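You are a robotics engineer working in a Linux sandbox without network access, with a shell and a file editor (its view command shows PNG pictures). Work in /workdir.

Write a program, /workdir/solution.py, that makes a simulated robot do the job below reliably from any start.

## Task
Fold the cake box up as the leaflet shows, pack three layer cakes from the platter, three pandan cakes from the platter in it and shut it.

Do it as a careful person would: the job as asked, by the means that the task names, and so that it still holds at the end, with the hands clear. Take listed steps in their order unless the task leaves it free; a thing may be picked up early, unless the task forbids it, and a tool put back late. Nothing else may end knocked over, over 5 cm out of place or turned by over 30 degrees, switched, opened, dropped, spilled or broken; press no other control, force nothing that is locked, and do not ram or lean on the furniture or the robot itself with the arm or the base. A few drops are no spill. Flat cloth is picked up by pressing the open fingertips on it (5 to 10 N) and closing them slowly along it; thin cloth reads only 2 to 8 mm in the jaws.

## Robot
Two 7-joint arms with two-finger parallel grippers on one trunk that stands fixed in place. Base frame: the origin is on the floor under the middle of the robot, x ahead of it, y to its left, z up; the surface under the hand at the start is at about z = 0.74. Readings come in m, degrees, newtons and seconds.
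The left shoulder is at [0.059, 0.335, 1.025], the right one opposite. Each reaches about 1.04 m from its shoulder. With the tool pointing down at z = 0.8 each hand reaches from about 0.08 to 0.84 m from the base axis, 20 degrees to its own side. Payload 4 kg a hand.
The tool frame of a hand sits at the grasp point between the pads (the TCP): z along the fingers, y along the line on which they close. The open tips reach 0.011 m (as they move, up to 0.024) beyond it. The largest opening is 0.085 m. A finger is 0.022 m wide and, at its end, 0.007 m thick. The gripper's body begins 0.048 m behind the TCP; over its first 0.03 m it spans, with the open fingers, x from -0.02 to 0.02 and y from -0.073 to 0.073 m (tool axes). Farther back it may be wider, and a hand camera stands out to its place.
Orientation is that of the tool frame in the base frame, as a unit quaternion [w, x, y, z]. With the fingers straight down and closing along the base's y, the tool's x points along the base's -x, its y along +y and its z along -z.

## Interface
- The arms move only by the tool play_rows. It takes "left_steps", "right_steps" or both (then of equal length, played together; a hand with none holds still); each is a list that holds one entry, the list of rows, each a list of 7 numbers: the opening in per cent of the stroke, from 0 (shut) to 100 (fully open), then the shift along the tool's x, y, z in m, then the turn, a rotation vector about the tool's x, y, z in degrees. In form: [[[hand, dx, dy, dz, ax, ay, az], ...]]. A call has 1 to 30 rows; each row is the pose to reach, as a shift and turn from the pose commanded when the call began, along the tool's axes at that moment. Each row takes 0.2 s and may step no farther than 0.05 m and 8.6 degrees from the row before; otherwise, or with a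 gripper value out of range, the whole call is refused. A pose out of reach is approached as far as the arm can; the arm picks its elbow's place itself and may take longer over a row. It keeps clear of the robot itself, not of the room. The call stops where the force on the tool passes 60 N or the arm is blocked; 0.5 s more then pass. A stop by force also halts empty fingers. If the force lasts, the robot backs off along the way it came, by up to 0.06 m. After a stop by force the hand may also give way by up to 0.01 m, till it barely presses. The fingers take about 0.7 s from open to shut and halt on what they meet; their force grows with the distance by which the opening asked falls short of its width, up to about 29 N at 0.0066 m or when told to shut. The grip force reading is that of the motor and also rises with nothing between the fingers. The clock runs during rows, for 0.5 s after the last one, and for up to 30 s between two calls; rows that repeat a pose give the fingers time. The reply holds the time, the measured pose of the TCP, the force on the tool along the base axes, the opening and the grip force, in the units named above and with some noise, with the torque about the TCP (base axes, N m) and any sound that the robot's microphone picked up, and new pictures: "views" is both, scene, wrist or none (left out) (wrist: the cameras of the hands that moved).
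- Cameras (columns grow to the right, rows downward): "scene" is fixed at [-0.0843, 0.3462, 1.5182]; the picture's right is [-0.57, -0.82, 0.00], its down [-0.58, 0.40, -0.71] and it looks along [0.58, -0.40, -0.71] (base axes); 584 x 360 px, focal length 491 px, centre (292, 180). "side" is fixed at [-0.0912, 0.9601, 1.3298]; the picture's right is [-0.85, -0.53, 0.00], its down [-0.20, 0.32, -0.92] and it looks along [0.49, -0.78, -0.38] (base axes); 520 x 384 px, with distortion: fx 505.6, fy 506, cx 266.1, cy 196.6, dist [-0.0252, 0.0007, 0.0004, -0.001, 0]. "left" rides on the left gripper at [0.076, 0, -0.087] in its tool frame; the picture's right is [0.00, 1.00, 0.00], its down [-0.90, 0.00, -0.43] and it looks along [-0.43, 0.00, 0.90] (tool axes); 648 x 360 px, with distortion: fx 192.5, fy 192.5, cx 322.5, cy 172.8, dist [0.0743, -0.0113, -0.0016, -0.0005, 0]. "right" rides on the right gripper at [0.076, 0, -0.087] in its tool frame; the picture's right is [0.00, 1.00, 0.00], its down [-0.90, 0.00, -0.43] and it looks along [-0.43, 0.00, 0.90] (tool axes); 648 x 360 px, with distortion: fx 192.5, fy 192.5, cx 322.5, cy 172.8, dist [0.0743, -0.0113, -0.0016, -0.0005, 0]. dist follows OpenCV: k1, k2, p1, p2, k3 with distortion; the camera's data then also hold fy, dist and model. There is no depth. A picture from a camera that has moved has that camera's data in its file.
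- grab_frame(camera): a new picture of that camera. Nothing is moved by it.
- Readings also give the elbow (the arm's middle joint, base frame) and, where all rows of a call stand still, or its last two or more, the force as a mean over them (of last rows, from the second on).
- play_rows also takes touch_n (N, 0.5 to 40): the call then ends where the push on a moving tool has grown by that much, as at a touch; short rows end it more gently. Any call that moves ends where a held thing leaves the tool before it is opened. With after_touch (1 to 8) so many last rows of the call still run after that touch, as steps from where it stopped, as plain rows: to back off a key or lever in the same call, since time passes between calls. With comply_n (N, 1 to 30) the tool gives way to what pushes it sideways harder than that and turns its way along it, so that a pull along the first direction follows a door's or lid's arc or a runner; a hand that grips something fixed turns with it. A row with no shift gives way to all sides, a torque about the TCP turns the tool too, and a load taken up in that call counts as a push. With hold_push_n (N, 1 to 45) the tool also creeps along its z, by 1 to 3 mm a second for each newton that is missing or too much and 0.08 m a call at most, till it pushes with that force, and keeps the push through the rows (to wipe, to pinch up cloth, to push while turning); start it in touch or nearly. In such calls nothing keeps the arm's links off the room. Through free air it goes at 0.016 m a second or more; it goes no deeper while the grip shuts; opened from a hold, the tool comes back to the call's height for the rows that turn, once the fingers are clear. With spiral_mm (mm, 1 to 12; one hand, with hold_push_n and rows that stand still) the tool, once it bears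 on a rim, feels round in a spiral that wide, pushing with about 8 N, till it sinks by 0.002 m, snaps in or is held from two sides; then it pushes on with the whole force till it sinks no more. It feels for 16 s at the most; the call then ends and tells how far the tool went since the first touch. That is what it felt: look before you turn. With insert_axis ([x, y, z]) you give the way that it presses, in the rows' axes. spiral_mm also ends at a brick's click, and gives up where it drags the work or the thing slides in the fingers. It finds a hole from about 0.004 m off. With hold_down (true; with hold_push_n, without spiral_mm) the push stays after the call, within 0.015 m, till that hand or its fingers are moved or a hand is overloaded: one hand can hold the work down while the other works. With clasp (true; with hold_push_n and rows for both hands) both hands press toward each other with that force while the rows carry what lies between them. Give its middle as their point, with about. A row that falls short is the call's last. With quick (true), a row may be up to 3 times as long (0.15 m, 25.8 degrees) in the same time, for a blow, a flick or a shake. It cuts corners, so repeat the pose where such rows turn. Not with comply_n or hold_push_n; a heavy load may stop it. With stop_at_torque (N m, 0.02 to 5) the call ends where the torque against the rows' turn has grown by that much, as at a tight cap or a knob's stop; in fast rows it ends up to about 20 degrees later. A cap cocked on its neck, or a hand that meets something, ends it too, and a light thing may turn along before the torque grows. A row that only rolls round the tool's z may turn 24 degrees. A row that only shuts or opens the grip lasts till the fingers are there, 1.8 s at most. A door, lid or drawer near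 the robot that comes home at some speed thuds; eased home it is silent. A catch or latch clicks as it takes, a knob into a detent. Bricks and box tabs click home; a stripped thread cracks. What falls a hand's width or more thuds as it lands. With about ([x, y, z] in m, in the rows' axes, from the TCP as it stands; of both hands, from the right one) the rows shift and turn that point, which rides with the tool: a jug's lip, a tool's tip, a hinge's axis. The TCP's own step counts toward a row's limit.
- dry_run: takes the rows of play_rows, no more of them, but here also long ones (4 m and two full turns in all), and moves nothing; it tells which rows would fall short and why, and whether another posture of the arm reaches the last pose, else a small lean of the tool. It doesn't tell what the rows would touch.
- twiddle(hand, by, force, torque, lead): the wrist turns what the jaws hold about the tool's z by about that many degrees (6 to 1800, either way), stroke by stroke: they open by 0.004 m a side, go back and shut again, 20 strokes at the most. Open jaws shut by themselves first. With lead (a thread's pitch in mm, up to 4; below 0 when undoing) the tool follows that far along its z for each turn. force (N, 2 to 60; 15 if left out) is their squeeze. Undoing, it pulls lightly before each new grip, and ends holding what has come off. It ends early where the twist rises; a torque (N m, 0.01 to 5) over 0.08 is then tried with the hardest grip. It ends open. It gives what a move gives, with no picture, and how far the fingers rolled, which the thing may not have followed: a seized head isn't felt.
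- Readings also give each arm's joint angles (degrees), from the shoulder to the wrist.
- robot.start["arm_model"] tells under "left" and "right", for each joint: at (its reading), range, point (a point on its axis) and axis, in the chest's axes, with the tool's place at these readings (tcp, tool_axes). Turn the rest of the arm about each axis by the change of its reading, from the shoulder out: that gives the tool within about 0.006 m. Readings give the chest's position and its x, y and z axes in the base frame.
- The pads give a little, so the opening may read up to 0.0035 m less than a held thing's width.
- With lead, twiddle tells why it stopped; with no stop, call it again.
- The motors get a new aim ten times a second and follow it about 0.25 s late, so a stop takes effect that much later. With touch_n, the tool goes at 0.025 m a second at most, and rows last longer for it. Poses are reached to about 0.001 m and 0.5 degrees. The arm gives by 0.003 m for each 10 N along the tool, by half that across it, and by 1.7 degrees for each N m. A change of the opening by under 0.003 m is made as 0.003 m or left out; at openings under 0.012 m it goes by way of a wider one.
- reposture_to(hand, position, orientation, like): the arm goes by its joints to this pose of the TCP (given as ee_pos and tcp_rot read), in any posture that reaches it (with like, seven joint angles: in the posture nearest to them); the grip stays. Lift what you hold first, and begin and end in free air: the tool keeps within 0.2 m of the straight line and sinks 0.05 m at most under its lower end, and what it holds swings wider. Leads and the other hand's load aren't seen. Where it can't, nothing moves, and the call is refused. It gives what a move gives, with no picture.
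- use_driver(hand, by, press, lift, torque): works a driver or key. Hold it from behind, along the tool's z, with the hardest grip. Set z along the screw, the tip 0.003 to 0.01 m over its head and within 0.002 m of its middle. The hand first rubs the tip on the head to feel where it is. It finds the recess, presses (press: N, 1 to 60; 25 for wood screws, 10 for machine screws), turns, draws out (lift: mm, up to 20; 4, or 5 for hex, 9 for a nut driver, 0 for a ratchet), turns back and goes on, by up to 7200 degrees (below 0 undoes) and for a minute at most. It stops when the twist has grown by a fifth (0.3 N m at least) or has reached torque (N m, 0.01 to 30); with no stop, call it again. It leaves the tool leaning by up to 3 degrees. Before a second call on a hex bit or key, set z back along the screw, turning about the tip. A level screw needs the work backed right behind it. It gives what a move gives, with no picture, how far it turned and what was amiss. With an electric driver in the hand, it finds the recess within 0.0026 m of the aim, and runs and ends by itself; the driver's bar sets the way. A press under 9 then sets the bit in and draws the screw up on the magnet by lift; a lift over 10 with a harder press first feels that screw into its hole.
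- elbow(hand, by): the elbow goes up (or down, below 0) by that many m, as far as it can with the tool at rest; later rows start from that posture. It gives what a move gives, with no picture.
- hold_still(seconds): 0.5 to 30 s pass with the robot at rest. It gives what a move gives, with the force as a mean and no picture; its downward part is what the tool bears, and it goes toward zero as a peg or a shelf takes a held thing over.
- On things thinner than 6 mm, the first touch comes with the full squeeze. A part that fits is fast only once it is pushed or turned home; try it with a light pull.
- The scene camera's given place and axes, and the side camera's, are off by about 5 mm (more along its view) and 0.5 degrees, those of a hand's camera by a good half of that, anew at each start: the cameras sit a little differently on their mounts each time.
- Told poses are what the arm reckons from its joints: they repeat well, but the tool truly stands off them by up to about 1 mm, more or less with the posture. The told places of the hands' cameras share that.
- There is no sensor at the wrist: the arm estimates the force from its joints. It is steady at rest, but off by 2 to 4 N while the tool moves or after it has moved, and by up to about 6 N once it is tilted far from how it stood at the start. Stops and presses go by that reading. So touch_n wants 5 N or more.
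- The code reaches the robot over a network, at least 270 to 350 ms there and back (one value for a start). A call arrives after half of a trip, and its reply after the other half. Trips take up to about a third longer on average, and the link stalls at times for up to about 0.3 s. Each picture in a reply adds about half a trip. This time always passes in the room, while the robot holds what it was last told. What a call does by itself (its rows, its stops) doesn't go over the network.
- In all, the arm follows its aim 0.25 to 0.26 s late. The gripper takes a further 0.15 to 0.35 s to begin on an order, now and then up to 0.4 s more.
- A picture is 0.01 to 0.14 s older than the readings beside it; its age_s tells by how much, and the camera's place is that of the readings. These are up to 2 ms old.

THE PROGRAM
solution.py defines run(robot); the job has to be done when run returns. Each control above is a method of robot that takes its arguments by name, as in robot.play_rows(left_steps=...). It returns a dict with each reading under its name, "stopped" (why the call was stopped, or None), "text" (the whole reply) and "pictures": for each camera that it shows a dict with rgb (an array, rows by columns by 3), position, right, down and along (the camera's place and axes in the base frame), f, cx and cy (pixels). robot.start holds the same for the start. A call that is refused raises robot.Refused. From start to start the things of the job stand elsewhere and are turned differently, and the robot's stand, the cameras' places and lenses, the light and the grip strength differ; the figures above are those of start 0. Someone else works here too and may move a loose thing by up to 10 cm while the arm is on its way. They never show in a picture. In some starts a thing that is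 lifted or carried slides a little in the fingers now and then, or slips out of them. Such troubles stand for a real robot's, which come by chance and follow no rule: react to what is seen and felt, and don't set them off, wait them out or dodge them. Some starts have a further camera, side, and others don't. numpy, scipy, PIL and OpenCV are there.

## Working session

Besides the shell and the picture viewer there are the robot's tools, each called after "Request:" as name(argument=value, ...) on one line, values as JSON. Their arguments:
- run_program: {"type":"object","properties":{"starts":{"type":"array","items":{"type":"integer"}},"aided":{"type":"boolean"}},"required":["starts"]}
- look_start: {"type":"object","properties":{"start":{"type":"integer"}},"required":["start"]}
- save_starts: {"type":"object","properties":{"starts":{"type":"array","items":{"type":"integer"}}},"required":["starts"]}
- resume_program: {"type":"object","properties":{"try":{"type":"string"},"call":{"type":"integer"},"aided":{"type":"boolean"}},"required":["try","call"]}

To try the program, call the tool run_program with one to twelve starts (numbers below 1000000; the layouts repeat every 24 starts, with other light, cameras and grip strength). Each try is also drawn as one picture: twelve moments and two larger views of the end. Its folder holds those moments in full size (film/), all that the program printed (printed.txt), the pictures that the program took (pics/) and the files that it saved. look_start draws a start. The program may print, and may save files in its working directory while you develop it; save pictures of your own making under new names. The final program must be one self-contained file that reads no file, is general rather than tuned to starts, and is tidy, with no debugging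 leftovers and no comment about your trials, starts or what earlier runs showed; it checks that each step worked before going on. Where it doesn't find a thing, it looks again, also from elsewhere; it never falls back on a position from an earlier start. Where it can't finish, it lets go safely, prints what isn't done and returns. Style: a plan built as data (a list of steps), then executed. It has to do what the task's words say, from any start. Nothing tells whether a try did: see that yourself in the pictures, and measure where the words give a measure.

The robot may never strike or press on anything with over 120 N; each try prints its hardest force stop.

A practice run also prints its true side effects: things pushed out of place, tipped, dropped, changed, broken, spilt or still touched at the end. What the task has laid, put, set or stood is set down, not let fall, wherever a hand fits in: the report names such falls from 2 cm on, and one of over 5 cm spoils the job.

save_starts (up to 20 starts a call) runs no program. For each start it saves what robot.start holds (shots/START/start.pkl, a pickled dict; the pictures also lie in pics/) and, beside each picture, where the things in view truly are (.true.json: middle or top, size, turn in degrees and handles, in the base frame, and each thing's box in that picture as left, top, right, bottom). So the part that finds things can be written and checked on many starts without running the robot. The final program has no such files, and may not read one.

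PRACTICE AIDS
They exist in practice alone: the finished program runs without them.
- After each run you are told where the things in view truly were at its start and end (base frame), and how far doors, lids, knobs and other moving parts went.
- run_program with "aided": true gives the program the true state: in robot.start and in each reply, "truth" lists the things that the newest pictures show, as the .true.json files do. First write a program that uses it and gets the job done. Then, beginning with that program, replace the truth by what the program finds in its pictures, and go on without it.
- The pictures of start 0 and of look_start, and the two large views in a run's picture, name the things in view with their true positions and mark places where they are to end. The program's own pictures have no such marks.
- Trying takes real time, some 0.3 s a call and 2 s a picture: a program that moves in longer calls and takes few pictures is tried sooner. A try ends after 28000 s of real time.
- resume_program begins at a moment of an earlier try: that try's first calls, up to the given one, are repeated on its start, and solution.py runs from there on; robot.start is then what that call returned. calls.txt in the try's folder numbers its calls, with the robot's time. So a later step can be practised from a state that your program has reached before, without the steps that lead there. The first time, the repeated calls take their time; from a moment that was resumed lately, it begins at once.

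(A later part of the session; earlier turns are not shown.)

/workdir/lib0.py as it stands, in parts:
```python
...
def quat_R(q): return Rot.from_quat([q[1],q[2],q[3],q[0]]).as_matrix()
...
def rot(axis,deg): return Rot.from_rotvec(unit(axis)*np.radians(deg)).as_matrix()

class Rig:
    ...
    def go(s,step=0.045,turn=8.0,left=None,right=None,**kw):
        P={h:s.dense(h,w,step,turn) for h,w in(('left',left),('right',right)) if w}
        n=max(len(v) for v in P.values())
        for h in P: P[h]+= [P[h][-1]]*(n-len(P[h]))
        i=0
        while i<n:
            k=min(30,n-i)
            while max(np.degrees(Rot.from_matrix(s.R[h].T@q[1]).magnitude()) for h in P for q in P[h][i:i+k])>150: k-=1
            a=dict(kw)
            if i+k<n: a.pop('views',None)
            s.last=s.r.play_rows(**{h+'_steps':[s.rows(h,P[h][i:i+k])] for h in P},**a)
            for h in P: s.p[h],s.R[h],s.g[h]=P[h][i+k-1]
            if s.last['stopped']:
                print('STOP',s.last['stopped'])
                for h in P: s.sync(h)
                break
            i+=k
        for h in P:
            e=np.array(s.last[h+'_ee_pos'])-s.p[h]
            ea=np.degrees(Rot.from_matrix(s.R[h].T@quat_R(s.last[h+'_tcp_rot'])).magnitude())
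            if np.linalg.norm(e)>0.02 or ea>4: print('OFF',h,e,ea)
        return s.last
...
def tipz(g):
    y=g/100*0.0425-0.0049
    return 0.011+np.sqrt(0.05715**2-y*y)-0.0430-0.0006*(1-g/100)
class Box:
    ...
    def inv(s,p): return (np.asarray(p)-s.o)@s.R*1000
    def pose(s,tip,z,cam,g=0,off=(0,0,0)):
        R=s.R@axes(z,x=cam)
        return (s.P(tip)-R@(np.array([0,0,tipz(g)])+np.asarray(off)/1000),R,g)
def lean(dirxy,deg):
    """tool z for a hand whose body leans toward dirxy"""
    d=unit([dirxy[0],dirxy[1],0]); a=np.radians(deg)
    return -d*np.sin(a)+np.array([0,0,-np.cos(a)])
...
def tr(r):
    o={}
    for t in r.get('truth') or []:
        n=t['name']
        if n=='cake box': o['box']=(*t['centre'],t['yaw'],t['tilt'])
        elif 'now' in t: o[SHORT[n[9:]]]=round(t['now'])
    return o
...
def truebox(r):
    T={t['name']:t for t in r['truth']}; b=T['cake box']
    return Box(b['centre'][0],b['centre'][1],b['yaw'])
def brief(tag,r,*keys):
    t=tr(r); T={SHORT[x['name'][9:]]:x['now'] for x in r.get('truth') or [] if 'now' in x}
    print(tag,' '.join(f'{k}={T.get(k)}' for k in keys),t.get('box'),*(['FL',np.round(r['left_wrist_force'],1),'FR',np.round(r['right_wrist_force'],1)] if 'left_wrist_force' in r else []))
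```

```bash
cd /workdir; cat > e1.py <<'E'
def run(robot):
    g=Rig(robot)
    B=Box(0.507,-0.184,-158.7)
    zl=lean([-0.3,-1],20)
    V=lambda x,z: B.pose([x,0,z],[0,0,-1],[1,0,0],off=(-11,0,0))
    g.go(left=[B.pose([0,-10,80],zl,[0,1,0])],right=[V(150,100)])
    r=g.go(left=[B.pose([0,-10,15],zl,[0,1,0])],right=[V(148,10)])
    r=g.go(left=[B.pose([0,-10,-14],zl,[0,1,0])],right=[V(145,0)],step=0.004,views='scene'); brief('hold',r,'RS')
    tip=lambda r: B.inv(np.array(r["right_ee_pos"]))-[11,0,24.3]
    def arc(th,d):
        a=np.radians(th); return V(91.5+49*np.cos(a)+1.5*np.sin(a)-d,49*np.sin(a))
    r=g.go(right=[V(128,0)],step=0.002); brief(f'{tip(r)}',r,'RS')
    for t in (5,10,15,20,25,30,35,40,50):
        r=g.go(right=[arc(t,13+min(t,20)/5)],step=0.002); brief(f'{t} {tip(r)}',r,'RS')
    r=g.go(right=[V(160,30)],views='scene'); brief('rel',r,'RS')
    B=truebox(r); B.R=rot([0,0,1],-158.7)
    for th in (70,90,110,130,150):
        r=g.go(right=[V(150,8),V(140,8),V(130,20)]+[V(91.5+38*np.cos(b)+1.5*np.sin(b),max(1.5+38*np.sin(b)-1.5*np.cos(b),0)) for b in np.radians(np.arange(60,th+1,10))],step=0.01); brief(f'th{th}',r,'RS')
        r=g.go(right=[V(91.5+38*np.cos(b)+1.5*np.sin(b),max(1.5+38*np.sin(b)-1.5*np.cos(b),0)) for b in np.radians(np.arange(th,59,-10))]+[V(150,30)],step=0.01); brief('rel',r,'RS')
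    for i in range(2):
        r=robot.hold_still(seconds=10); brief('wait',r,'RS')
E
cat lib0.py e1.py > solution.py
```

```text
(no output)
```

Request:
run_program(starts=[0], aided=true)

```text
start 0: the program ran to its end; ended at 79 s after 26 calls; force stops 0; side effects: cake box is still touched; picture: runs/011_start0/film.png
truly, at the start (base frame, m): cake box middle [0.507, -0.184, 0.741], turned -159.0 degrees; layer cake middle [0.502, 0.212, 0.755], turned -82.0 degrees; cake box inside top [0.507, -0.185, 0.743], turned -159.0 degrees; layer cake middle [0.363, 0.197, 0.755], turned -80.0 degrees; layer cake middle [0.433, 0.204, 0.755], turned -89.0 degrees; pandan cake middle [0.37, 0.127, 0.755], turned -84.0 degrees; pandan cake middle [0.51, 0.142, 0.755], turned 16.0 degrees; pandan cake middle [0.44, 0.135, 0.755], turned -34.0 degrees; platter middle [0.436, 0.171, 0.746], turned -84.0 degrees; cake box front wall middle [0.47, -0.089, 0.741], turned to -0.0 degrees (shut 90.0, open 0.0); cake box right front ear middle [0.362, -0.13, 0.741], turned to -0.0 degrees (shut 90.0, open 0.0); cake box wall top middle [0.46, -0.064, 0.741], turned to -0.0 degrees (shut 90.0, open 0.0); cake box right side middle [0.399, -0.226, 0.741], turned to 0.0 degrees (shut 90.0, open 0.0); cake box inner wall middle [0.45, -0.038, 0.741], turned to 0.0 degrees (shut 90.0, open 0.0); cake box left front ear middle [0.578, -0.046, 0.741], turned to -0.0 degrees (shut 90.0, open 0.0); cake box back wall middle [0.544, -0.278, 0.741], turned to -0.0 degrees (shut 90.0, open 0.0)
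truly, at the end (base frame, m): cake box middle [0.514, -0.186, 0.741], turned -159.0 degrees; layer cake middle [0.502, 0.212, 0.755], turned -82.0 degrees; cake box inside top [0.515, -0.187, 0.743], turned -159.0 degrees; layer cake middle [0.363, 0.197, 0.755], turned -80.0 degrees; layer cake middle [0.433, 0.204, 0.755], turned -89.0 degrees; pandan cake middle [0.37, 0.127, 0.755], turned -84.0 degrees; pandan cake middle [0.51, 0.142, 0.755], turned 16.0 degrees; pandan cake middle [0.44, 0.135, 0.755], turned -34.0 degrees; cake box right side middle [0.406, -0.227, 0.742], turned to 0.3 degrees (shut 90.0, open 0.0); cake box front wall middle [0.478, -0.091, 0.742], turned to 0.0 degrees (shut 90.0, open 0.0); cake box wall top middle [0.468, -0.065, 0.742], turned to -0.0 degrees (shut 90.0, open 0.0); cake box left side middle [0.623, -0.145, 0.742], turned to 0.0 degrees (shut 90.0, open 0.0); cake box back wall middle [0.55, -0.281, 0.741], turned to 0.0 degrees (shut 90.0, open 0.0); cake box right back ear middle [0.442, -0.321, 0.742], turned to 0.0 degrees (shut 90.0, open 0.0); cake box right front ear middle [0.369, -0.131, 0.742], turned to 0.0 degrees (shut 90.0, open 0.0); cake box inner wall middle [0.459, -0.04, 0.742], turned to -0.0 degrees (shut 90.0, open 0.0)
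truly, parts that move: cake box front wall turns from 90 (shut) to 0 (open) degrees: -0 at the start, -0 to -0 on the way, 0 at the end; cake box right front ear turns from 90 (shut) to 0 (open) degrees: -0 at the start, -0 to -0 on the way, 0 at the end; cake box wall top turns from 90 (shut) to 0 (open) degrees: -0 at the start, -0 to -0 on the way, -0 at the end; cake box right side turns from 90 (shut) to 0 (open) degrees: 0 at the start, 0 to 6.1 on the way, 0.3 at the end; cake box inner wall turns from 90 (shut) to 0 (open) degrees: 0 at the start, 0 to 0 on the way, -0 at the end; cake box left front ear turns from 90 (shut) to 0 (open) degrees: -0 at the start, -0 to -0 on the way, -0 at the end; cake box back wall turns from 90 (shut) to 0 (open) degrees: -0 at the start, -0 to -0 on the way, 0 at the end; cake box left side turns from 90 (shut) to 0 (open) degrees: 0 at the start, 0 to 0 on the way, 0 at the end
hold RS=0.0 (0.508, -0.185, 0.741, -159.0, 0) FL [-5.3  9.  26.2] FR [-0.8 -0.3  0.3]
[135.0871   0.5728  -0.1   ] RS=-0.0 (0.512, -0.185, 0.741, -159.0, 0) FL [-1.3  5.8 24. ] FR [-8.8 -5.6  3.8]
5 [133.8033   0.8587   2.8   ] RS=3.1 (0.513, -0.185, 0.741, -159.0, 0) FL [-0.8  5.  24.7] FR [-8.7 -5.5 -0.2]
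10 [132.3583   0.4561   6.2   ] RS=6.1 (0.514, -0.185, 0.741, -159.0, 0) FL [ 0.6  4.8 24.8] FR [-9.1 -6.1 -0.9]
15 [123.3176   0.117   12.9   ] RS=0.3 (0.514, -0.185, 0.741, -159.0, 0) FL [ 0.5  4.8 24.8] FR [-0.3  0.3 -0.9]
20 [121.0751  -0.404   17.5   ] RS=0.3 (0.514, -0.185, 0.741, -159.0, 0) FL [ 0.5  4.4 24.6] FR [-1.7 -0.1 -1.4]
25 [120.2776  -0.5224  21.    ] RS=0.3 (0.514, -0.185, 0.741, -159.0, 0) FL [ 0.5  4.6 25. ] FR [-1.8 -0.5 -1.6]
30 [117.5962   0.3083  25.2   ] RS=0.3 (0.514, -0.185, 0.741, -159.0, 0) FL [ 0.5  4.7 25. ] FR [-0.8 -0.2 -1.8]
35 [116.0218  -0.1511  28.5   ] RS=0.3 (0.514, -0.185, 0.741, -159.0, 0) FL [ 0.6  4.6 24.6] FR [-1.3 -0.5 -1.7]
40 [112.7182  -0.3658  31.7   ] RS=0.3 (0.514, -0.185, 0.741, -159.0, 0) FL [ 0.6  4.4 24.7] FR [-0.4 -0.6 -1. ]
50 [107.0742  -0.5266  37.8   ] RS=0.3 (0.514, -0.185, 0.741, -159.0, 0) FL [ 0.6  4.2 24.7] FR [-0.3 -0.7 -0.7]
rel RS=0.3 (0.514, -0.185, 0.741, -159.0, 0) FL [ 0.6  4.7 24.8] FR [ 0.3 -1.1 -0.1]
th70 RS=0.3 (0.514, -0.185, 0.741, -159.0, 0) FL [ 0.8  4.3 24.2] FR [-0.4  0.2 -1.7]
rel RS=0.3 (0.514, -0.185, 0.741, -159.0, 0) FL [ 0.7  4.3 24.5] FR [ 0.6 -1.6 -0.5]
th90 RS=0.3 (0.514, -0.185, 0.741, -159.0, 0) FL [ 0.8  4.3 24.6] FR [-0.6 -1.5  0.1]
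rel RS=0.3 (0.514, -0.185, 0.741, -159.0, 0) FL [ 0.8  4.2 24.4] FR [-0.1  0.7  0.7]
th110 RS=0.3 (0.514, -0.185, 0.741, -159.0, 0) FL [ 0.7  4.  24.8] FR [ 0.2 -0.2  0.3]
rel RS=0.3 (0.514, -0.185, 0.741, -159.0, 0) FL [ 0.8  3.9 24.7] FR [ 1.2  0.  -0.4]
th130 RS=0.3 (0.514, -0.185, 0.741, -159.0, 0) FL [ 0.8  3.9 24.6] FR [-0.5 -0.5  0.1]
rel RS=0.3 (0.514, -0.186, 0.741, -159.0, 0) FL [ 0.8  4.1 24.7] FR [-0.2  0.2 -0.2]
th150 RS=0.3 (0.514, -0.186, 0.741, -159.0, 0) FL [ 0.9  3.5 23.8] FR [-0.6 -0.9 -0.5]
rel RS=0.3 (0.514, -0.186, 0.741, -159.0, 0) FL [ 1.   3.8 24.4] FR [ 0.  -0.1 -1. ]
wait RS=0.3 (0.514, -0.186, 0.741, -159.0, 0) FL [ 0.7  3.4 24.7] FR [-0.1  0.1 -1.3]
wait RS=0.3 (0.514, -0.186, 0.741, -159.0, 0) FL [ 0.8  3.1 24.5] FR [ 0.1  0.1 -1.3]
```

```bash
cd /workdir; cat $(ls -d runs/*|tail -1)/printed.txt | head -8
```

```text
hold RS=0.0 (0.508, -0.185, 0.741, -159.0, 0) FL [-5.3  9.  26.2] FR [-0.8 -0.3  0.3]
[135.0871   0.5728  -0.1   ] RS=-0.0 (0.512, -0.185, 0.741, -159.0, 0) FL [-1.3  5.8 24. ] FR [-8.8 -5.6  3.8]
5 [133.8033   0.8587   2.8   ] RS=3.1 (0.513, -0.185, 0.741, -159.0, 0) FL [-0.8  5.  24.7] FR [-8.7 -5.5 -0.2]
10 [132.3583   0.4561   6.2   ] RS=6.1 (0.514, -0.185, 0.741, -159.0, 0) FL [ 0.6  4.8 24.8] FR [-9.1 -6.1 -0.9]
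15 [123.3176   0.117   12.9   ] RS=0.3 (0.514, -0.185, 0.741, -159.0, 0) FL [ 0.5  4.8 24.8] FR [-0.3  0.3 -0.9]
20 [121.0751  -0.404   17.5   ] RS=0.3 (0.514, -0.185, 0.741, -159.0, 0) FL [ 0.5  4.4 24.6] FR [-1.7 -0.1 -1.4]
25 [120.2776  -0.5224  21.    ] RS=0.3 (0.514, -0.185, 0.741, -159.0, 0) FL [ 0.5  4.6 25. ] FR [-1.8 -0.5 -1.6]
30 [117.5962   0.3083  25.2   ] RS=0.3 (0.514, -0.185, 0.741, -159.0, 0) FL [ 0.5  4.7 25. ] FR [-0.8 -0.2 -1.8]
```

```bash
cd /workdir; cat > e1.py <<'E'
def run(robot):
    g=Rig(robot)
    B=Box(0.507,-0.184,-158.7)
    zl=lean([-0.3,-1],15)
    V=lambda x,z: B.pose([x,0,z],[0,0,-1],[1,0,0],off=(-11,0,0))
    g.go(left=[B.pose([0,-10,80],zl,[0,1,0])],right=[V(150,100)])
    r=g.go(left=[B.pose([0,-10,15],zl,[0,1,0])],right=[V(148,10)])
    r=g.go(left=[B.pose([0,-10,-20],zl,[0,1,0])],right=[V(145,0)],step=0.004,views='scene'); brief('hold',r,'RS')
    tip=lambda r: B.inv(np.array(r["right_ee_pos"]))-[11,0,24.3]
    e=140
    for d in (12,18,24):
        g.go(right=[V(e+8,10),V(e+6,0)],step=0.005)
        r=g.go(left=[B.pose([d/2,-10,-20],zl,[0,1,0])],right=[V(140-d/2-2,-0.5)],step=0.002); brief(f'd{d} {tip(r)}',r,'RS')
        for t in (6,10,14,18,24,30):
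            a=np.radians(t)
            r=g.go(right=[V(91.5+49*np.cos(a)-d/2-2-t/10,49*np.sin(a))],step=0.002); brief(f'  {t} {tip(r)}',r,'RS')
            if t>10 and tr(r)['RS']<3: break
        else: break
        g.go(right=[V(e+8,15)],left=[B.pose([0,-10,-20],zl,[0,1,0])],step=0.005)
    r=g.go(right=[V(160,30)],views='scene'); brief('rel',r,'RS')
E
cat lib0.py e1.py > solution.py
```

```text
(no output)
```

Request:
run_program(starts=[0], aided=true)

```text
start 0: the program ran to its end; ended at 33 s after 19 calls; force stops 0; side effects: cake box is still touched; picture: runs/012_start0/film.png
truly, at the start (base frame, m): cake box middle [0.507, -0.184, 0.741], turned -159.0 degrees; layer cake middle [0.502, 0.212, 0.755], turned -82.0 degrees; cake box inside top [0.507, -0.185, 0.743], turned -159.0 degrees; layer cake middle [0.363, 0.197, 0.755], turned -80.0 degrees; layer cake middle [0.433, 0.204, 0.755], turned -89.0 degrees; pandan cake middle [0.37, 0.127, 0.755], turned -84.0 degrees; pandan cake middle [0.51, 0.142, 0.755], turned 16.0 degrees; pandan cake middle [0.44, 0.135, 0.755], turned -34.0 degrees; platter middle [0.436, 0.171, 0.746], turned -84.0 degrees; cake box front wall middle [0.47, -0.089, 0.741], turned to -0.0 degrees (shut 90.0, open 0.0); cake box right front ear middle [0.362, -0.13, 0.741], turned to -0.0 degrees (shut 90.0, open 0.0); cake box wall top middle [0.46, -0.064, 0.741], turned to -0.0 degrees (shut 90.0, open 0.0); cake box right side middle [0.399, -0.226, 0.741], turned to 0.0 degrees (shut 90.0, open 0.0); cake box inner wall middle [0.45, -0.038, 0.741], turned to 0.0 degrees (shut 90.0, open 0.0); cake box left front ear middle [0.578, -0.046, 0.741], turned to -0.0 degrees (shut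 90.0, open 0.0); cake box back wall middle [0.544, -0.278, 0.741], turned to -0.0 degrees (shut 90.0, open 0.0)
truly, at the end (base frame, m): cake box middle [0.51, -0.187, 0.741], turned -158.0 degrees; layer cake middle [0.502, 0.212, 0.755], turned -82.0 degrees; cake box inside top [0.511, -0.188, 0.743], turned -158.0 degrees; layer cake middle [0.363, 0.197, 0.755], turned -80.0 degrees; layer cake middle [0.433, 0.204, 0.755], turned -89.0 degrees; pandan cake middle [0.37, 0.127, 0.755], turned -84.0 degrees; pandan cake middle [0.51, 0.142, 0.755], turned 16.0 degrees; pandan cake middle [0.44, 0.135, 0.755], turned -34.0 degrees; cake box right side middle [0.402, -0.229, 0.745], turned to 8.5 degrees (shut 90.0, open 0.0); cake box front wall middle [0.473, -0.093, 0.742], turned to 0.0 degrees (shut 90.0, open 0.0); cake box wall top middle [0.463, -0.067, 0.742], turned to -0.0 degrees (shut 90.0, open 0.0); cake box left side middle [0.618, -0.144, 0.742], turned to 0.0 degrees (shut 90.0, open 0.0); cake box back wall middle [0.547, -0.281, 0.742], turned to 0.0 degrees (shut 90.0, open 0.0); cake box right front ear middle [0.365, -0.134, 0.745], turned to 0.0 degrees (shut 90.0, open 0.0); cake box right back ear middle [0.44, -0.323, 0.745], turned to 0.0 degrees (shut 90.0, open 0.0); cake box inner wall middle [0.453, -0.041, 0.742], turned to -0.0 degrees (shut 90.0, open 0.0)
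truly, parts that move: cake box front wall turns from 90 (shut) to 0 (open) degrees: -0 at the start, -0 to -0 on the way, 0 at the end; cake box right front ear turns from 90 (shut) to 0 (open) degrees: -0 at the start, -0 to -0 on the way, 0 at the end; cake box wall top turns from 90 (shut) to 0 (open) degrees: -0 at the start, -0 to -0 on the way, -0 at the end; cake box right side turns from 90 (shut) to 0 (open) degrees: 0 at the start, 0 to 28.4 on the way, 8.5 at the end; cake box inner wall turns from 90 (shut) to 0 (open) degrees: 0 at the start, 0 to 0 on the way, -0 at the end; cake box left front ear turns from 90 (shut) to 0 (open) degrees: -0 at the start, -0 to -0 on the way, -0 at the end; cake box back wall turns from 90 (shut) to 0 (open) degrees: -0 at the start, -0 to -0 on the way, 0 at the end; cake box left side turns from 90 (shut) to 0 (open) degrees: 0 at the start, 0 to 0 on the way, 0 at the end
OFF left [ 0.0015 -0.002   0.025 ] 0.5663206659440568
hold RS=0.0 (0.509, -0.186, 0.741, -159.0, 0) FL [-7.9 11.8 32.4] FR [-0.1 -0.2  0.2]
OFF left [0.0073 0.0001 0.025 ] 0.9737663769792712
d12 [138.1617  -0.6259   0.3   ] RS=-0.0 (0.509, -0.186, 0.741, -159.0, 0) FL [-2.2 11.5 29.5] FR [-7.2 -3.7  3.4]
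  6 [138.0117  -0.4601   3.3   ] RS=4.1 (0.509, -0.186, 0.741, -159.0, 0) FL [-2.2 11.2 29.3] FR [-6.8 -3.6 -1.7]
  10 [137.7527  -0.5738   6.7   ] RS=7.9 (0.509, -0.186, 0.741, -159.0, 0) FL [-2.  11.3 29.5] FR [-7.1 -4.7 -1.8]
  14 [137.0278  -0.5059  10.4   ] RS=10.9 (0.509, -0.186, 0.741, -159.0, 0) FL [-2.  11.3 29.7] FR [-8.2 -4.7 -1.3]
  18 [128.6867  -0.1517  15.4   ] RS=0.0 (0.509, -0.186, 0.741, -159.0, 0) FL [-2.  11.1 29.7] FR [-0.7 -1.6 -1.2]
OFF left [ 0.002  -0.0024  0.0249] 0.46491098793519314
OFF left [0.0101 0.0006 0.0249] 1.2542639406030807
d18 [137.789   -0.4806   0.3   ] RS=-0.0 (0.509, -0.186, 0.741, -159.0, 0) FL [ 0.6 12.2 29.9] FR [-11.5  -4.7   3.3]
  6 [137.2253   0.2758   3.3   ] RS=3.8 (0.51, -0.187, 0.741, -159.0, 0) FL [ 1.5 11.6 29.3] FR [-10.4  -6.   -1.5]
  10 [136.8731   0.1985   6.6   ] RS=7.4 (0.51, -0.187, 0.741, -159.0, 0) FL [ 1.5 11.6 29.4] FR [-10.7  -6.   -2. ]
  14 [136.2778   0.3232   9.8   ] RS=11.2 (0.51, -0.187, 0.741, -159.0, 0) FL [ 1.6 11.4 29.3] FR [-10.9  -5.7  -2.1]
  18 [135.5529   0.3912  12.2   ] RS=14.3 (0.51, -0.187, 0.741, -159.0, 0) FL [ 1.9 11.4 29.3] FR [-11.5  -5.2  -2.4]
  24 [133.808    0.3202  17.6   ] RS=21.0 (0.51, -0.187, 0.741, -158.0, 0) FL [ 2.  11.4 29. ] FR [-12.9  -7.1  -0.6]
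  30 [131.095    0.5193  23.7   ] RS=28.4 (0.51, -0.187, 0.741, -158.0, 0) FL [ 2.1 11.2 29. ] FR [-14.   -7.4   1.6]
rel RS=8.5 (0.51, -0.187, 0.741, -158.0, 0) FL [ 2.1 11.1 28.7] FR [-0.4 -0.9 -1.4]
```

```bash
cd /workdir; sed -i "s/if np.linalg.norm(e)>0.02 or ea>4/if np.linalg.norm(e)>0.035 or ea>4/" lib0.py; cat > e1.py <<'E'
def run(robot):
    g=Rig(robot)
    B=Box(0.507,-0.184,-158.7)
    zl=lean([-0.3,-1],15)
    V=lambda x,z: B.pose([x,0,z],[0,0,-1],[1,0,0],off=(-11,0,0))
    g.go(left=[B.pose([0,-10,80],zl,[0,1,0])],right=[V(150,100)])
    r=g.go(left=[B.pose([0,-10,15],zl,[0,1,0])],right=[V(148,10)])
    r=g.go(left=[B.pose([0,-10,-20],zl,[0,1,0])],right=[V(145,0)],step=0.004,views='scene'); brief('hold',r,'RS')
    tip=lambda r: B.inv(np.array(r["right_ee_pos"]))-[11,0,24.3]
    d=22
    r=g.go(left=[B.pose([d/2,-10,-20],zl,[0,1,0])],right=[V(140-d/2-2,-0.5)],step=0.002); brief(f'd{d} {tip(r)}',r,'RS')
    A=lambda t,d: V(91.5+49*np.cos(np.radians(t))-d,49*np.sin(np.radians(t)))
    r=g.go(right=[A(t,13) for t in (6,10,14,18,24,30)],step=0.002); brief(f'30 {tip(r)}',r,'RS')
    r=g.go(right=[A(t,13-(t-30)/4) for t in (35,40,45)],left=[B.pose([3,-10,-20],zl,[0,1,0])],step=0.002); brief(f'45 {tip(r)}',r,'RS')
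    r=g.go(right=[V(142,15)],step=0.003); brief(f'rel {tip(r)}',r,'RS')
    C=lambda t,rad=38: V(89+rad*np.cos(np.radians(t))+1.5*np.sin(np.radians(t)),max(1.5+rad*np.sin(np.radians(t))-1.5*np.cos(np.radians(t)),0))
    g.go(right=[V(142,10)])
    for th in (70,90,110,130,150):
        r=g.go(right=[V(130,20)]+[C(b) for b in np.arange(60,th+1,10)],step=0.006); brief(f'th{th} {tip(r)}',r,'RS')
        r=g.go(right=[C(b) for b in np.arange(th,59,-10)]+[V(140,20)],step=0.006); brief('rel',r,'RS')
        r=robot.hold_still(seconds=5); brief('wait',r,'RS')
    for i in range(3):
        r=robot.hold_still(seconds=20); brief('wait',r,'RS')
E
cat lib0.py e1.py > solution.py
```

```text
(no output)
```

Request:
run_program(starts=[0], aided=true)

```text
start 0: the program ran to its end; ended at 157 s after 26 calls; force stops 0; side effects: cake box is still touched; picture: runs/013_start0/film.png
truly, at the start (base frame, m): cake box middle [0.507, -0.184, 0.741], turned -159.0 degrees; layer cake middle [0.502, 0.212, 0.755], turned -82.0 degrees; cake box inside top [0.507, -0.185, 0.743], turned -159.0 degrees; layer cake middle [0.363, 0.197, 0.755], turned -80.0 degrees; layer cake middle [0.433, 0.204, 0.755], turned -89.0 degrees; pandan cake middle [0.37, 0.127, 0.755], turned -84.0 degrees; pandan cake middle [0.51, 0.142, 0.755], turned 16.0 degrees; pandan cake middle [0.44, 0.135, 0.755], turned -34.0 degrees; platter middle [0.436, 0.171, 0.746], turned -84.0 degrees; cake box front wall middle [0.47, -0.089, 0.741], turned to -0.0 degrees (shut 90.0, open 0.0); cake box right front ear middle [0.362, -0.13, 0.741], turned to -0.0 degrees (shut 90.0, open 0.0); cake box wall top middle [0.46, -0.064, 0.741], turned to -0.0 degrees (shut 90.0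, open 0.0); cake box right side middle [0.399, -0.226, 0.741], turned to 0.0 degrees (shut 90.0, open 0.0); cake box inner wall middle [0.45, -0.038, 0.741], turned to 0.0 degrees (shut 90.0, open 0.0); cake box left front ear middle [0.578, -0.046, 0.741], turned to -0.0 degrees (shut 90.0, open 0.0); cake box back wall middle [0.544, -0.278, 0.741], turned to -0.0 degrees (shut 90.0, open 0.0)
truly, at the end (base frame, m): cake box middle [0.511, -0.188, 0.741], turned -159.0 degrees; layer cake middle [0.502, 0.212, 0.755], turned -82.0 degrees; cake box inside top [0.511, -0.19, 0.743], turned -159.0 degrees; layer cake middle [0.363, 0.197, 0.755], turned -80.0 degrees; layer cake middle [0.433, 0.204, 0.755], turned -89.0 degrees; pandan cake middle [0.37, 0.127, 0.755], turned -84.0 degrees; pandan cake middle [0.51, 0.142, 0.755], turned 16.0 degrees; pandan cake middle [0.44, 0.135, 0.755], turned -34.0 degrees; cake box right side middle [0.403, -0.231, 0.743], turned to 3.6 degrees (shut 90.0, open 0.0); cake box front wall middle [0.474, -0.094, 0.742], turned to 0.0 degrees (shut 90.0, open 0.0); cake box right front ear middle [0.365, -0.136, 0.743], turned to 0.0 degrees (shut 90.0, open 0.0); cake box wall top middle [0.463, -0.068, 0.742], turned to -0.0 degrees (shut 90.0, open 0.0); cake box back wall middle [0.548, -0.283, 0.741], turned to 0.0 degrees (shut 90.0, open 0.0); cake box left side middle [0.619, -0.146, 0.742], turned to 0.0 degrees (shut 90.0, open 0.0); cake box right back ear middle [0.44, -0.325, 0.743], turned to 0.0 degrees (shut 90.0, open 0.0); cake box inner wall middle [0.453, -0.043, 0.742], turned to -0.0 degrees (shut 90.0, open 0.0)
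truly, parts that move: cake box front wall turns from 90 (shut) to 0 (open) degrees: -0 at the start, -0 to -0 on the way, 0 at the end; cake box right front ear turns from 90 (shut) to 0 (open) degrees: -0 at the start, -0 to -0 on the way, 0 at the end; cake box wall top turns from 90 (shut) to 0 (open) degrees: -0 at the start, -0 to -0 on the way, -0 at the end; cake box right side turns from 90 (shut) to 0 (open) degrees: 0 at the start, 0 to 3.6 on the way, 3.6 at the end; cake box inner wall turns from 90 (shut) to 0 (open) degrees: 0 at the start, 0 to 0 on the way, -0 at the end; cake box left front ear turns from 90 (shut) to 0 (open) degrees: -0 at the start, -0 to -0 on the way, -0 at the end; cake box back wall turns from 90 (shut) to 0 (open) degrees: -0 at the start, -0 to -0 on the way, 0 at the end; cake box left side turns from 90 (shut) to 0 (open) degrees: 0 at the start, 0 to 0 on the way, 0 at the end
hold RS=0.0 (0.508, -0.185, 0.741, -159.0, 0) FL [-7.2 10.7 33.1] FR [ 0.8 -0.8 -0.6]
d22 [138.2138  -0.2169  -0.    ] RS=-0.0 (0.509, -0.186, 0.741, -159.0, 0) FL [ 4.  12.5 30. ] FR [-15.4  -5.5   6.7]
30 [120.8888  -0.3314  25.1   ] RS=3.6 (0.51, -0.186, 0.741, -159.0, 0) FL [ 4.9 10.4 29.3] FR [-1.6 -0.1 -1.3]
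45 [116.8035  -0.3486  35.6   ] RS=3.6 (0.51, -0.186, 0.741, -159.0, 0) FL [-2.9  8.7 31. ] FR [-0.2 -1.1 -0.2]
rel [142.5833  -0.8472  15.2   ] RS=3.6 (0.51, -0.186, 0.741, -159.0, 0) FL [-3.   8.6 31. ] FR [ 0.7 -0.4 -0.7]
th70 [104.1749  -0.2548  37.4   ] RS=3.6 (0.51, -0.186, 0.741, -159.0, 0) FL [-2.8  8.5 31.3] FR [ 0.8 -0.5 -0.4]
rel RS=3.6 (0.51, -0.186, 0.741, -159.0, 0) FL [-2.5  8.1 30.7] FR [ 0.4  0.6 -1.5]
wait RS=3.6 (0.51, -0.187, 0.741, -159.0, 0) FL [-2.4  8.  30.9] FR [ 0.2  0.4 -1.4]
th90 [90.2672 -0.4137 39.4   ] RS=3.6 (0.51, -0.187, 0.741, -159.0, 0) FL [-2.2  6.6 30.5] FR [-1.3  0.  -0.1]
rel RS=3.6 (0.51, -0.187, 0.741, -159.0, 0) FL [-2.1  6.9 30.4] FR [ 0.2  0.  -0.2]
wait RS=3.6 (0.51, -0.187, 0.741, -159.0, 0) FL [-1.8  6.4 30.1] FR [ 0.4  0.1 -0.1]
th110 [77.0385  0.3434 37.9   ] RS=3.6 (0.51, -0.187, 0.741, -159.0, 0) FL [-1.7  6.3 30.3] FR [ 0.1 -0.6 -0.6]
rel RS=3.6 (0.51, -0.187, 0.741, -159.0, 0) FL [-1.5  6.3 30.1] FR [ 0.3 -0.7 -0.1]
wait RS=3.6 (0.51, -0.187, 0.741, -159.0, 0) FL [-1.6  5.8 30. ] FR [ 0.3 -0.5  0.3]
th130 [65.8028  0.4307 31.6   ] RS=3.6 (0.51, -0.187, 0.741, -159.0, 0) FL [-1.6  5.9 30.1] FR [-0.4 -0.4 -0.8]
rel RS=3.6 (0.51, -0.187, 0.741, -159.0, 0) FL [-1.6  5.7 30. ] FR [ 0.7 -0.8  0.7]
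wait RS=3.6 (0.51, -0.187, 0.741, -159.0, 0) FL [-1.5  5.5 30.1] FR [ 0.7 -0.8  0.8]
th150 [58.7818  0.5921 21.7   ] RS=3.6 (0.51, -0.187, 0.741, -159.0, 0) FL [-0.1  5.3 30.2] FR [-3.1 -2.1  2.1]
rel RS=3.6 (0.51, -0.188, 0.741, -159.0, 0) FL [-0.5  5.1 30.4] FR [ 0.4 -0.7 -1.2]
wait RS=3.6 (0.51, -0.188, 0.741, -159.0, 0) FL [-0.3  4.8 29.8] FR [ 0.2 -0.7 -1.7]
wait RS=3.6 (0.51, -0.188, 0.741, -159.0, 0) FL [-0.1  4.1 29.9] FR [ 0.3 -0.9 -1.6]
wait RS=3.6 (0.511, -0.188, 0.741, -159.0, 0) FL [ 0.3  3.6 29.5] FR [ 0.2 -1.  -1.8]
wait RS=3.6 (0.511, -0.188, 0.741, -159.0, 0) FL [ 1.1  3.2 29.3] FR [ 0.3 -0.9 -1.7]
```

```bash
cd /workdir; cat > e1.py <<'E'
def run(robot):
    g=Rig(robot)
    B=Box(0.507,-0.184,-158.7)
    zl=lean([-0.3,-1],15)
    def mk(mode):
        if mode=='x': return (lambda x,z: B.pose([x,0,z],[0,0,-1],[1,0,0],off=(-11,0,0))),np.array([-11,0,0]),0
        if mode=='xin': return (lambda x,z: B.pose([x,0,z],lean([-1,0],3),[1,0,0],off=(-11,0,0))),np.array([-11,0,0]),0
        if mode=='y': return (lambda x,z: B.pose([x,0,z],[0,0,-1],[0,-1,0],off=(0,7,0))),np.array([0,7,0]),0
        if mode=='xo': return (lambda x,z: B.pose([x,0,z],[0,0,-1],[1,0,0],g=60,off=(-11,0,0))),np.array([-11,0,0]),60
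    V,off,gg=mk('x')
    g.go(left=[B.pose([-10,-20,80],zl,[0,1,0])],right=[V(150,100)])
    r=g.go(left=[B.pose([-10,-20,15],zl,[0,1,0])],right=[V(148,10)])
    r=g.go(left=[B.pose([-10,-20,-20],zl,[0,1,0])],right=[V(145,0)],step=0.004,views='scene'); brief('hold',r,'RS')
    e=139
    for mode,d,st in [('x',d,st) for st in (2,0.6) for d in (10,16,24)]+[(m,d,st) for m in ('xin','xo','y') for d,st in ((10,2),(16,2),(10,0.6))]:
        V,off,gg=mk(mode)
        tip=lambda r: B.inv(np.array(r["right_ee_pos"])+quat_R(r['right_tcp_rot'])@(off/1000+[0,0,tipz(gg)]))
        g.go(right=[V(e+10,15)],left=[B.pose([-10,-20,-20],zl,[0,1,0])])
        g.go(right=[V(e+5,0)],step=0.005)
        r=g.go(left=[B.pose([-10+d/2,-20,-20],zl,[0,1,0])],right=[V(e-d/2-1,-0.5)],step=0.002); t0=tip(r); e=t0[0]
        A=lambda t: V(e-49+49*np.cos(np.radians(t))-d/2-1,49*np.sin(np.radians(t)))
        F0=np.array(r['right_wrist_force'])@B.R
        r=g.go(right=[A(t) for t in (6,11,16)],step=st/1000); t1=tip(r)
        a=[t['now'] for t in r['truth'] if t['name']=='cake box right side'][0]
        print(mode,d,st,'z0 %.1f e %.1f N %.1f'%(t0[2],e,F0[0]),'F',np.round(np.array(r['right_wrist_force'])@B.R,1),'ang',a,'slip %.1f'%(t1[2]-49*np.sin(np.radians(a))))
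E
cat lib0.py e1.py > solution.py
```

```text
(no output)
```

Request:
run_program(starts=[0], aided=true)

```text
start 0: the program ran to its end; ended at 145 s after 63 calls; force stops 0; side effects: cake box is still touched; cake box right side is still touched; picture: runs/014_start0/film.png
truly, at the start (base frame, m): cake box middle [0.507, -0.184, 0.741], turned -159.0 degrees; layer cake middle [0.502, 0.212, 0.755], turned -82.0 degrees; cake box inside top [0.507, -0.185, 0.743], turned -159.0 degrees; layer cake middle [0.363, 0.197, 0.755], turned -80.0 degrees; layer cake middle [0.433, 0.204, 0.755], turned -89.0 degrees; pandan cake middle [0.37, 0.127, 0.755], turned -84.0 degrees; pandan cake middle [0.51, 0.142, 0.755], turned 16.0 degrees; pandan cake middle [0.44, 0.135, 0.755], turned -34.0 degrees; platter middle [0.436, 0.171, 0.746], turned -84.0 degrees; cake box front wall middle [0.47, -0.089, 0.741], turned to -0.0 degrees (shut 90.0, open 0.0); cake box right front ear middle [0.362, -0.13, 0.741], turned to -0.0 degrees (shut 90.0, open 0.0); cake box wall top middle [0.46, -0.064, 0.741], turned to -0.0 degrees (shut 90.0, open 0.0); cake box right side middle [0.399, -0.226, 0.741], turned to 0.0 degrees (shut 90.0, open 0.0); cake box inner wall middle [0.45, -0.038, 0.741], turned to 0.0 degrees (shut 90.0, open 0.0); cake box left front ear middle [0.578, -0.046, 0.741], turned to -0.0 degrees (shut 90.0, open 0.0); cake box back wall middle [0.544, -0.278, 0.741], turned to -0.0 degrees (shut 90.0, open 0.0)
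truly, at the end (base frame, m): cake box middle [0.517, -0.188, 0.741], turned -157.0 degrees; layer cake middle [0.502, 0.212, 0.755], turned -82.0 degrees; cake box inside top [0.518, -0.19, 0.743], turned -157.0 degrees; layer cake middle [0.363, 0.197, 0.755], turned -80.0 degrees; layer cake middle [0.433, 0.204, 0.755], turned -89.0 degrees; pandan cake middle [0.37, 0.127, 0.755], turned -84.0 degrees; pandan cake middle [0.51, 0.142, 0.755], turned 16.0 degrees; pandan cake middle [0.44, 0.135, 0.755], turned -34.0 degrees; cake box right side middle [0.411, -0.234, 0.747], turned to 12.9 degrees (shut 90.0, open 0.0); cake box front wall middle [0.477, -0.095, 0.742], turned to 0.1 degrees (shut 90.0, open 0.0); cake box right front ear middle [0.371, -0.14, 0.747], turned to 0.0 degrees (shut 90.0, open 0.0); cake box wall top middle [0.466, -0.07, 0.742], turned to -0.0 degrees (shut 90.0, open 0.0); cake box left side middle [0.624, -0.142, 0.742], turned to 0.0 degrees (shut 90.0, open 0.0); cake box right back ear middle [0.451, -0.326, 0.747], turned to 0.0 degrees (shut 90.0, open 0.0); cake box back wall middle [0.557, -0.281, 0.741], turned to 0.0 degrees (shut 90.0, open 0.0); cake box left front ear middle [0.583, -0.048, 0.742], turned to 0.0 degrees (shut 90.0, open 0.0)
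truly, parts that move: cake box front wall turns from 90 (shut) to 0 (open) degrees: -0 at the start, -0 to 0.1 on the way, 0.1 at the end; cake box right front ear turns from 90 (shut) to 0 (open) degrees: -0 at the start, -0 to -0 on the way, 0 at the end; cake box wall top turns from 90 (shut) to 0 (open) degrees: -0 at the start, -0 to -0 on the way, -0 at the end; cake box right side turns from 90 (shut) to 0 (open) degrees: 0 at the start, 0 to 13.6 on the way, 12.9 at the end; cake box inner wall turns from 90 (shut) to 0 (open) degrees: 0 at the start, 0 to 0 on the way, -0 at the end; cake box left front ear turns from 90 (shut) to 0 (open) degrees: -0 at the start, -0 to -0 on the way, 0 at the end; cake box back wall turns from 90 (shut) to 0 (open) degrees: -0 at the start, -0 to -0 on the way, 0 at the end; cake box left side turns from 90 (shut) to 0 (open) degrees: 0 at the start, 0 to 0 on the way, 0 at the end
hold RS=0.0 (0.508, -0.185, 0.741, -159.0, 0) FL [-7.6 10.6 32.8] FR [-0.4 -0.4 -0.1]
x 10 2 z0 -0.2 e 138.8 N 9.0 F [ 1.2 -0.2 -1. ] ang 0.4 slip 12.8
x 16 2 z0 -0.2 e 138.2 N 13.2 F [12.2  1.3 -3. ] ang 12.2 slip -0.2
x 24 2 z0 -0.0 e 137.9 N 18.0 F [16.7  2.4 -2.6] ang 11.9 slip -0.2
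x 10 0.6 z0 -0.1 e 136.7 N 7.0 F [-0.1  0.1 -0.2] ang -0.0 slip 12.5
x 16 0.6 z0 -0.0 e 136.6 N 13.7 F [12.3  1.9 -1.6] ang 12.0 slip -0.2
x 24 0.6 z0 -0.4 e 136.3 N 17.8 F [17.5  0.8 -2. ] ang 12.3 slip -0.1
xin 10 2 z0 -0.2 e 136.0 N 10.2 F [-1.3 -0.5 -2.8] ang -0.0 slip 12.0
xin 16 2 z0 -0.3 e 136.2 N 12.7 F [12.5 -1.1 -2.5] ang 12.6 slip -0.2
xin 10 0.6 z0 -0.2 e 135.9 N 10.0 F [ 9.1  0.5 -4. ] ang 12.0 slip 0.3
xo 10 2 z0 -0.2 e 135.9 N 9.4 F [ 7.1 -0.3 -1.5] ang 12.5 slip 0.1
xo 16 2 z0 -0.2 e 135.6 N 11.9 F [11.8 -0.9 -1.7] ang 12.2 slip -0.2
xo 10 0.6 z0 -0.2 e 135.6 N 9.7 F [ 8.7 -0.1 -3. ] ang 12.5 slip -0.1
y 10 2 z0 -0.1 e 131.0 N 3.1 F [ 7.7 -0.1 -1.2] ang 13.6 slip -0.3
y 16 2 z0 0.0 e 129.9 N 10.4 F [11.   0.3 -1.1] ang 13.3 slip -0.5
y 10 0.6 z0 -0.2 e 130.1 N 9.6 F [ 9.4  2.4 -2.7] ang 12.9 slip -0.4
```

```bash
cd /workdir; cat > e1.py <<'E'
def run(robot):
    g=Rig(robot)
    B=Box(0.507,-0.184,-158.7)
    zl=lean([-0.3,-1],15)
    V=lambda x,z: B.pose([x,0,z],[0,0,-1],[1,0,0],g=40,off=(-11,0,0))
    g.go(left=[B.pose([0,-10,80],zl,[0,1,0])],right=[V(150,100)])
    r=g.go(left=[B.pose([0,-10,15],zl,[0,1,0])],right=[V(148,10)])
    r=g.go(left=[B.pose([0,-10,-20],zl,[0,1,0])],right=[V(145,0)],step=0.004,views='scene'); brief('hold',r,'RS')
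    tip=lambda r: B.inv(np.array(r["right_ee_pos"]))-[11,0,tipz(40)*1000]
    d=24
    r=g.go(left=[B.pose([d/2,-10,-20],zl,[0,1,0])],right=[V(140-d/2-2,-0.5)],step=0.002); brief(f'd{d} {tip(r)}',r,'RS')
    A=lambda t,d: V(91.5+49*np.cos(np.radians(t))-d,49*np.sin(np.radians(t)))
    r=g.go(right=[A(t,14) for t in (6,10,14,18,24,30)],step=0.001); brief(f'30 {tip(r)}',r,'RS')
    r=g.go(right=[A(t,14-(t-30)/3) for t in (35,40,45)],left=[B.pose([3,-10,-20],zl,[0,1,0])],step=0.002); brief(f'45 {tip(r)}',r,'RS')
    r=g.go(right=[V(142,10)],step=0.003); brief(f'rel {tip(r)}',r,'RS')
    C=lambda t,rad=38: V(89+rad*np.cos(np.radians(t))+1.5*np.sin(np.radians(t)),max(1.5+rad*np.sin(np.radians(t))-1.5*np.cos(np.radians(t)),0))
    g.go(right=[V(142,5)])
    for th in (70,90,110,130,150):
        r=g.go(right=[V(130,10),V(120,20)]+[C(b) for b in np.arange(60,th+1,10)],step=0.006); brief(f'th{th} {tip(r)}',r,'RS')
        r=g.go(right=[C(b) for b in np.arange(th,59,-10)]+[V(140,20)],step=0.006); brief('rel',r,'RS')
        r=robot.hold_still(seconds=5); brief('wait',r,'RS')
    for i in range(3):
        r=robot.hold_still(seconds=20); brief('wait',r,'RS')
E
cat lib0.py e1.py > solution.py
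```

```text
(no output)
```

Request:
run_program(starts=[0], aided=true)

```text
start 0: the program ran to its end; ended at 161 s after 26 calls; force stops 0; side effects: cake box is still touched; picture: runs/015_start0/film.png
truly, at the start (base frame, m): cake box middle [0.507, -0.184, 0.741], turned -159.0 degrees; layer cake middle [0.502, 0.212, 0.755], turned -82.0 degrees; cake box inside top [0.507, -0.185, 0.743], turned -159.0 degrees; layer cake middle [0.363, 0.197, 0.755], turned -80.0 degrees; layer cake middle [0.433, 0.204, 0.755], turned -89.0 degrees; pandan cake middle [0.37, 0.127, 0.755], turned -84.0 degrees; pandan cake middle [0.51, 0.142, 0.755], turned 16.0 degrees; pandan cake middle [0.44, 0.135, 0.755], turned -34.0 degrees; platter middle [0.436, 0.171, 0.746], turned -84.0 degrees; cake box front wall middle [0.47, -0.089, 0.741], turned to -0.0 degrees (shut 90.0, open 0.0); cake box right front ear middle [0.362, -0.13, 0.741], turned to -0.0 degrees (shut 90.0, open 0.0); cake box wall top middle [0.46, -0.064, 0.741], turned to -0.0 degrees (shut 90.0, open 0.0); cake box right side middle [0.399, -0.226, 0.741], turned to 0.0 degrees (shut 90.0, open 0.0); cake box inner wall middle [0.45, -0.038, 0.741], turned to 0.0 degrees (shut 90.0, open 0.0); cake box left front ear middle [0.578, -0.046, 0.741], turned to -0.0 degrees (shut 90.0, open 0.0); cake box back wall middle [0.544, -0.278, 0.741], turned to -0.0 degrees (shut 90.0, open 0.0)
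truly, at the end (base frame, m): cake box middle [0.512, -0.189, 0.741], turned -159.0 degrees; layer cake middle [0.502, 0.212, 0.755], turned -82.0 degrees; cake box inside top [0.512, -0.191, 0.743], turned -159.0 degrees; layer cake middle [0.363, 0.197, 0.755], turned -80.0 degrees; layer cake middle [0.433, 0.204, 0.755], turned -89.0 degrees; pandan cake middle [0.37, 0.127, 0.755], turned -84.0 degrees; pandan cake middle [0.51, 0.142, 0.755], turned 16.0 degrees; pandan cake middle [0.44, 0.135, 0.755], turned -34.0 degrees; cake box right side middle [0.421, -0.225, 0.765], turned to 76.0 degrees (shut 90.0, open 0.0); cake box front wall middle [0.474, -0.095, 0.742], turned to 0.0 degrees (shut 90.0, open 0.0); cake box right front ear middle [0.381, -0.13, 0.765], turned to -5.2 degrees (shut 90.0, open 0.0); cake box wall top middle [0.464, -0.069, 0.742], turned to -0.0 degrees (shut 90.0, open 0.0); cake box left side middle [0.62, -0.147, 0.742], turned to 0.0 degrees (shut 90.0, open 0.0); cake box back wall middle [0.549, -0.283, 0.741], turned to 0.0 degrees (shut 90.0, open 0.0); cake box right back ear middle [0.455, -0.319, 0.765], turned to -5.2 degrees (shut 90.0, open 0.0); cake box inner wall middle [0.454, -0.043, 0.742], turned to -0.0 degrees (shut 90.0, open 0.0)
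truly, parts that move: cake box front wall turns from 90 (shut) to 0 (open) degrees: -0 at the start, -0 to -0 on the way, 0 at the end; cake box right front ear turns from 90 (shut) to 0 (open) degrees: -0 at the start, -13.4 to -0 on the way, -5.2 at the end; cake box wall top turns from 90 (shut) to 0 (open) degrees: -0 at the start, -0 to -0 on the way, -0 at the end; cake box right side turns from 90 (shut) to 0 (open) degrees: 0 at the start, 0 to 141.9 on the way, 76 at the end; cake box inner wall turns from 90 (shut) to 0 (open) degrees: 0 at the start, 0 to 0 on the way, -0 at the end; cake box left front ear turns from 90 (shut) to 0 (open) degrees: -0 at the start, -0 to -0 on the way, -0 at the end; cake box back wall turns from 90 (shut) to 0 (open) degrees: -0 at the start, -0 to -0 on the way, 0 at the end; cake box left side turns from 90 (shut) to 0 (open) degrees: 0 at the start, 0 to 0 on the way, 0 at the end
hold RS=0.0 (0.508, -0.186, 0.741, -159.0, 0) FL [-6.5 11.9 31.4] FR [-0.5 -0.5  0.2]
d24 [138.4728  -0.1032   0.3056] RS=-0.0 (0.509, -0.186, 0.741, -159.0, 0) FL [ 5.5 12.9 29.5] FR [-16.7  -6.9   8.9]
30 [131.7993   0.674   23.8056] RS=28.7 (0.509, -0.186, 0.741, -159.0, 0) FL [ 6.5 12.1 29.1] FR [-15.8  -9.    2.2]
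45 [124.2967   0.7012  34.9056] RS=44.8 (0.51, -0.186, 0.741, -159.0, 0) FL [-2.6 10.4 31.4] FR [-8.8 -6.9  3.2]
rel [142.4697  -0.5882  10.6056] RS=19.2 (0.51, -0.186, 0.741, -159.0, 0) FL [-2.4 10.5 31.4] FR [-0.2  0.  -0.6]
th70 [106.8832   0.0846  37.3056] RS=69.4 (0.511, -0.187, 0.741, -159.0, 0) FL [-1.8  9.  30.7] FR [-4.3 -2.2  1.4]
rel RS=33.6 (0.511, -0.187, 0.741, -159.0, 0) FL [-1.8  8.8 31.1] FR [ 0.5 -1.7 -1. ]
wait RS=33.6 (0.511, -0.187, 0.741, -159.0, 0) FL [-1.8  8.8 30.7] FR [ 0.6 -1.7 -1.1]
th90 [91.1531  0.2069 39.4056] RS=88.5 (0.511, -0.187, 0.741, -159.0, 0) FL [-1.4  8.4 30.5] FR [-2.5 -0.8 -0.4]
rel RS=44.0 (0.511, -0.187, 0.741, -159.0, 0) FL [-1.3  8.3 30.2] FR [ 0.7  0.1 -0.8]
wait RS=44.0 (0.511, -0.187, 0.741, -159.0, 0) FL [-1.2  8.  30.4] FR [ 0.6  0.  -0.7]
th110 [78.1724  0.2233 38.3056] RS=107.2 (0.511, -0.187, 0.741, -159.0, 0) FL [-1.1  7.9 30.2] FR [-3.6 -3.2  1.4]
rel RS=54.4 (0.511, -0.187, 0.741, -159.0, 0) FL [-1.2  7.7 30.2] FR [ 0.8 -0.1  0.2]
wait RS=54.4 (0.511, -0.187, 0.741, -159.0, 0) FL [-1.   7.4 30.1] FR [0.9 0.1 0.3]
th130 [66.1028  0.0991 32.2056] RS=128.1 (0.511, -0.188, 0.741, -159.0, 0) FL [-1.1  7.3 30.2] FR [-2. -2.  2.]
rel RS=65.9 (0.511, -0.188, 0.741, -159.0, 0) FL [-0.9  6.9 29.9] FR [0.2 0.  0.1]
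wait RS=65.9 (0.511, -0.188, 0.741, -159.0, 0) FL [-0.9  6.9 29.8] FR [0.5 0.2 0.1]
th150 [59.175   0.2242 25.6056] RS=141.9 (0.511, -0.188, 0.741, -159.0, 0) FL [-0.4  6.6 29.5] FR [-7.4 -3.3 10.7]
rel RS=76.0 (0.511, -0.188, 0.741, -159.0, 0) FL [-0.4  6.5 30. ] FR [ 0.3 -0.6 -1.5]
wait RS=76.0 (0.511, -0.188, 0.741, -159.0, 0) FL [-0.4  6.1 29.9] FR [ 0.4 -0.4 -1.3]
wait RS=76.0 (0.511, -0.188, 0.741, -159.0, 0) FL [-0.1  5.9 29.5] FR [ 0.4 -0.4 -1.5]
wait RS=76.0 (0.511, -0.189, 0.741, -159.0, 0) FL [ 0.1  5.4 29.4] FR [ 0.6 -0.4 -1.4]
wait RS=76.0 (0.512, -0.189, 0.741, -159.0, 0) FL [ 0.7  4.8 29.1] FR [ 0.7 -0.6 -1.4]
```

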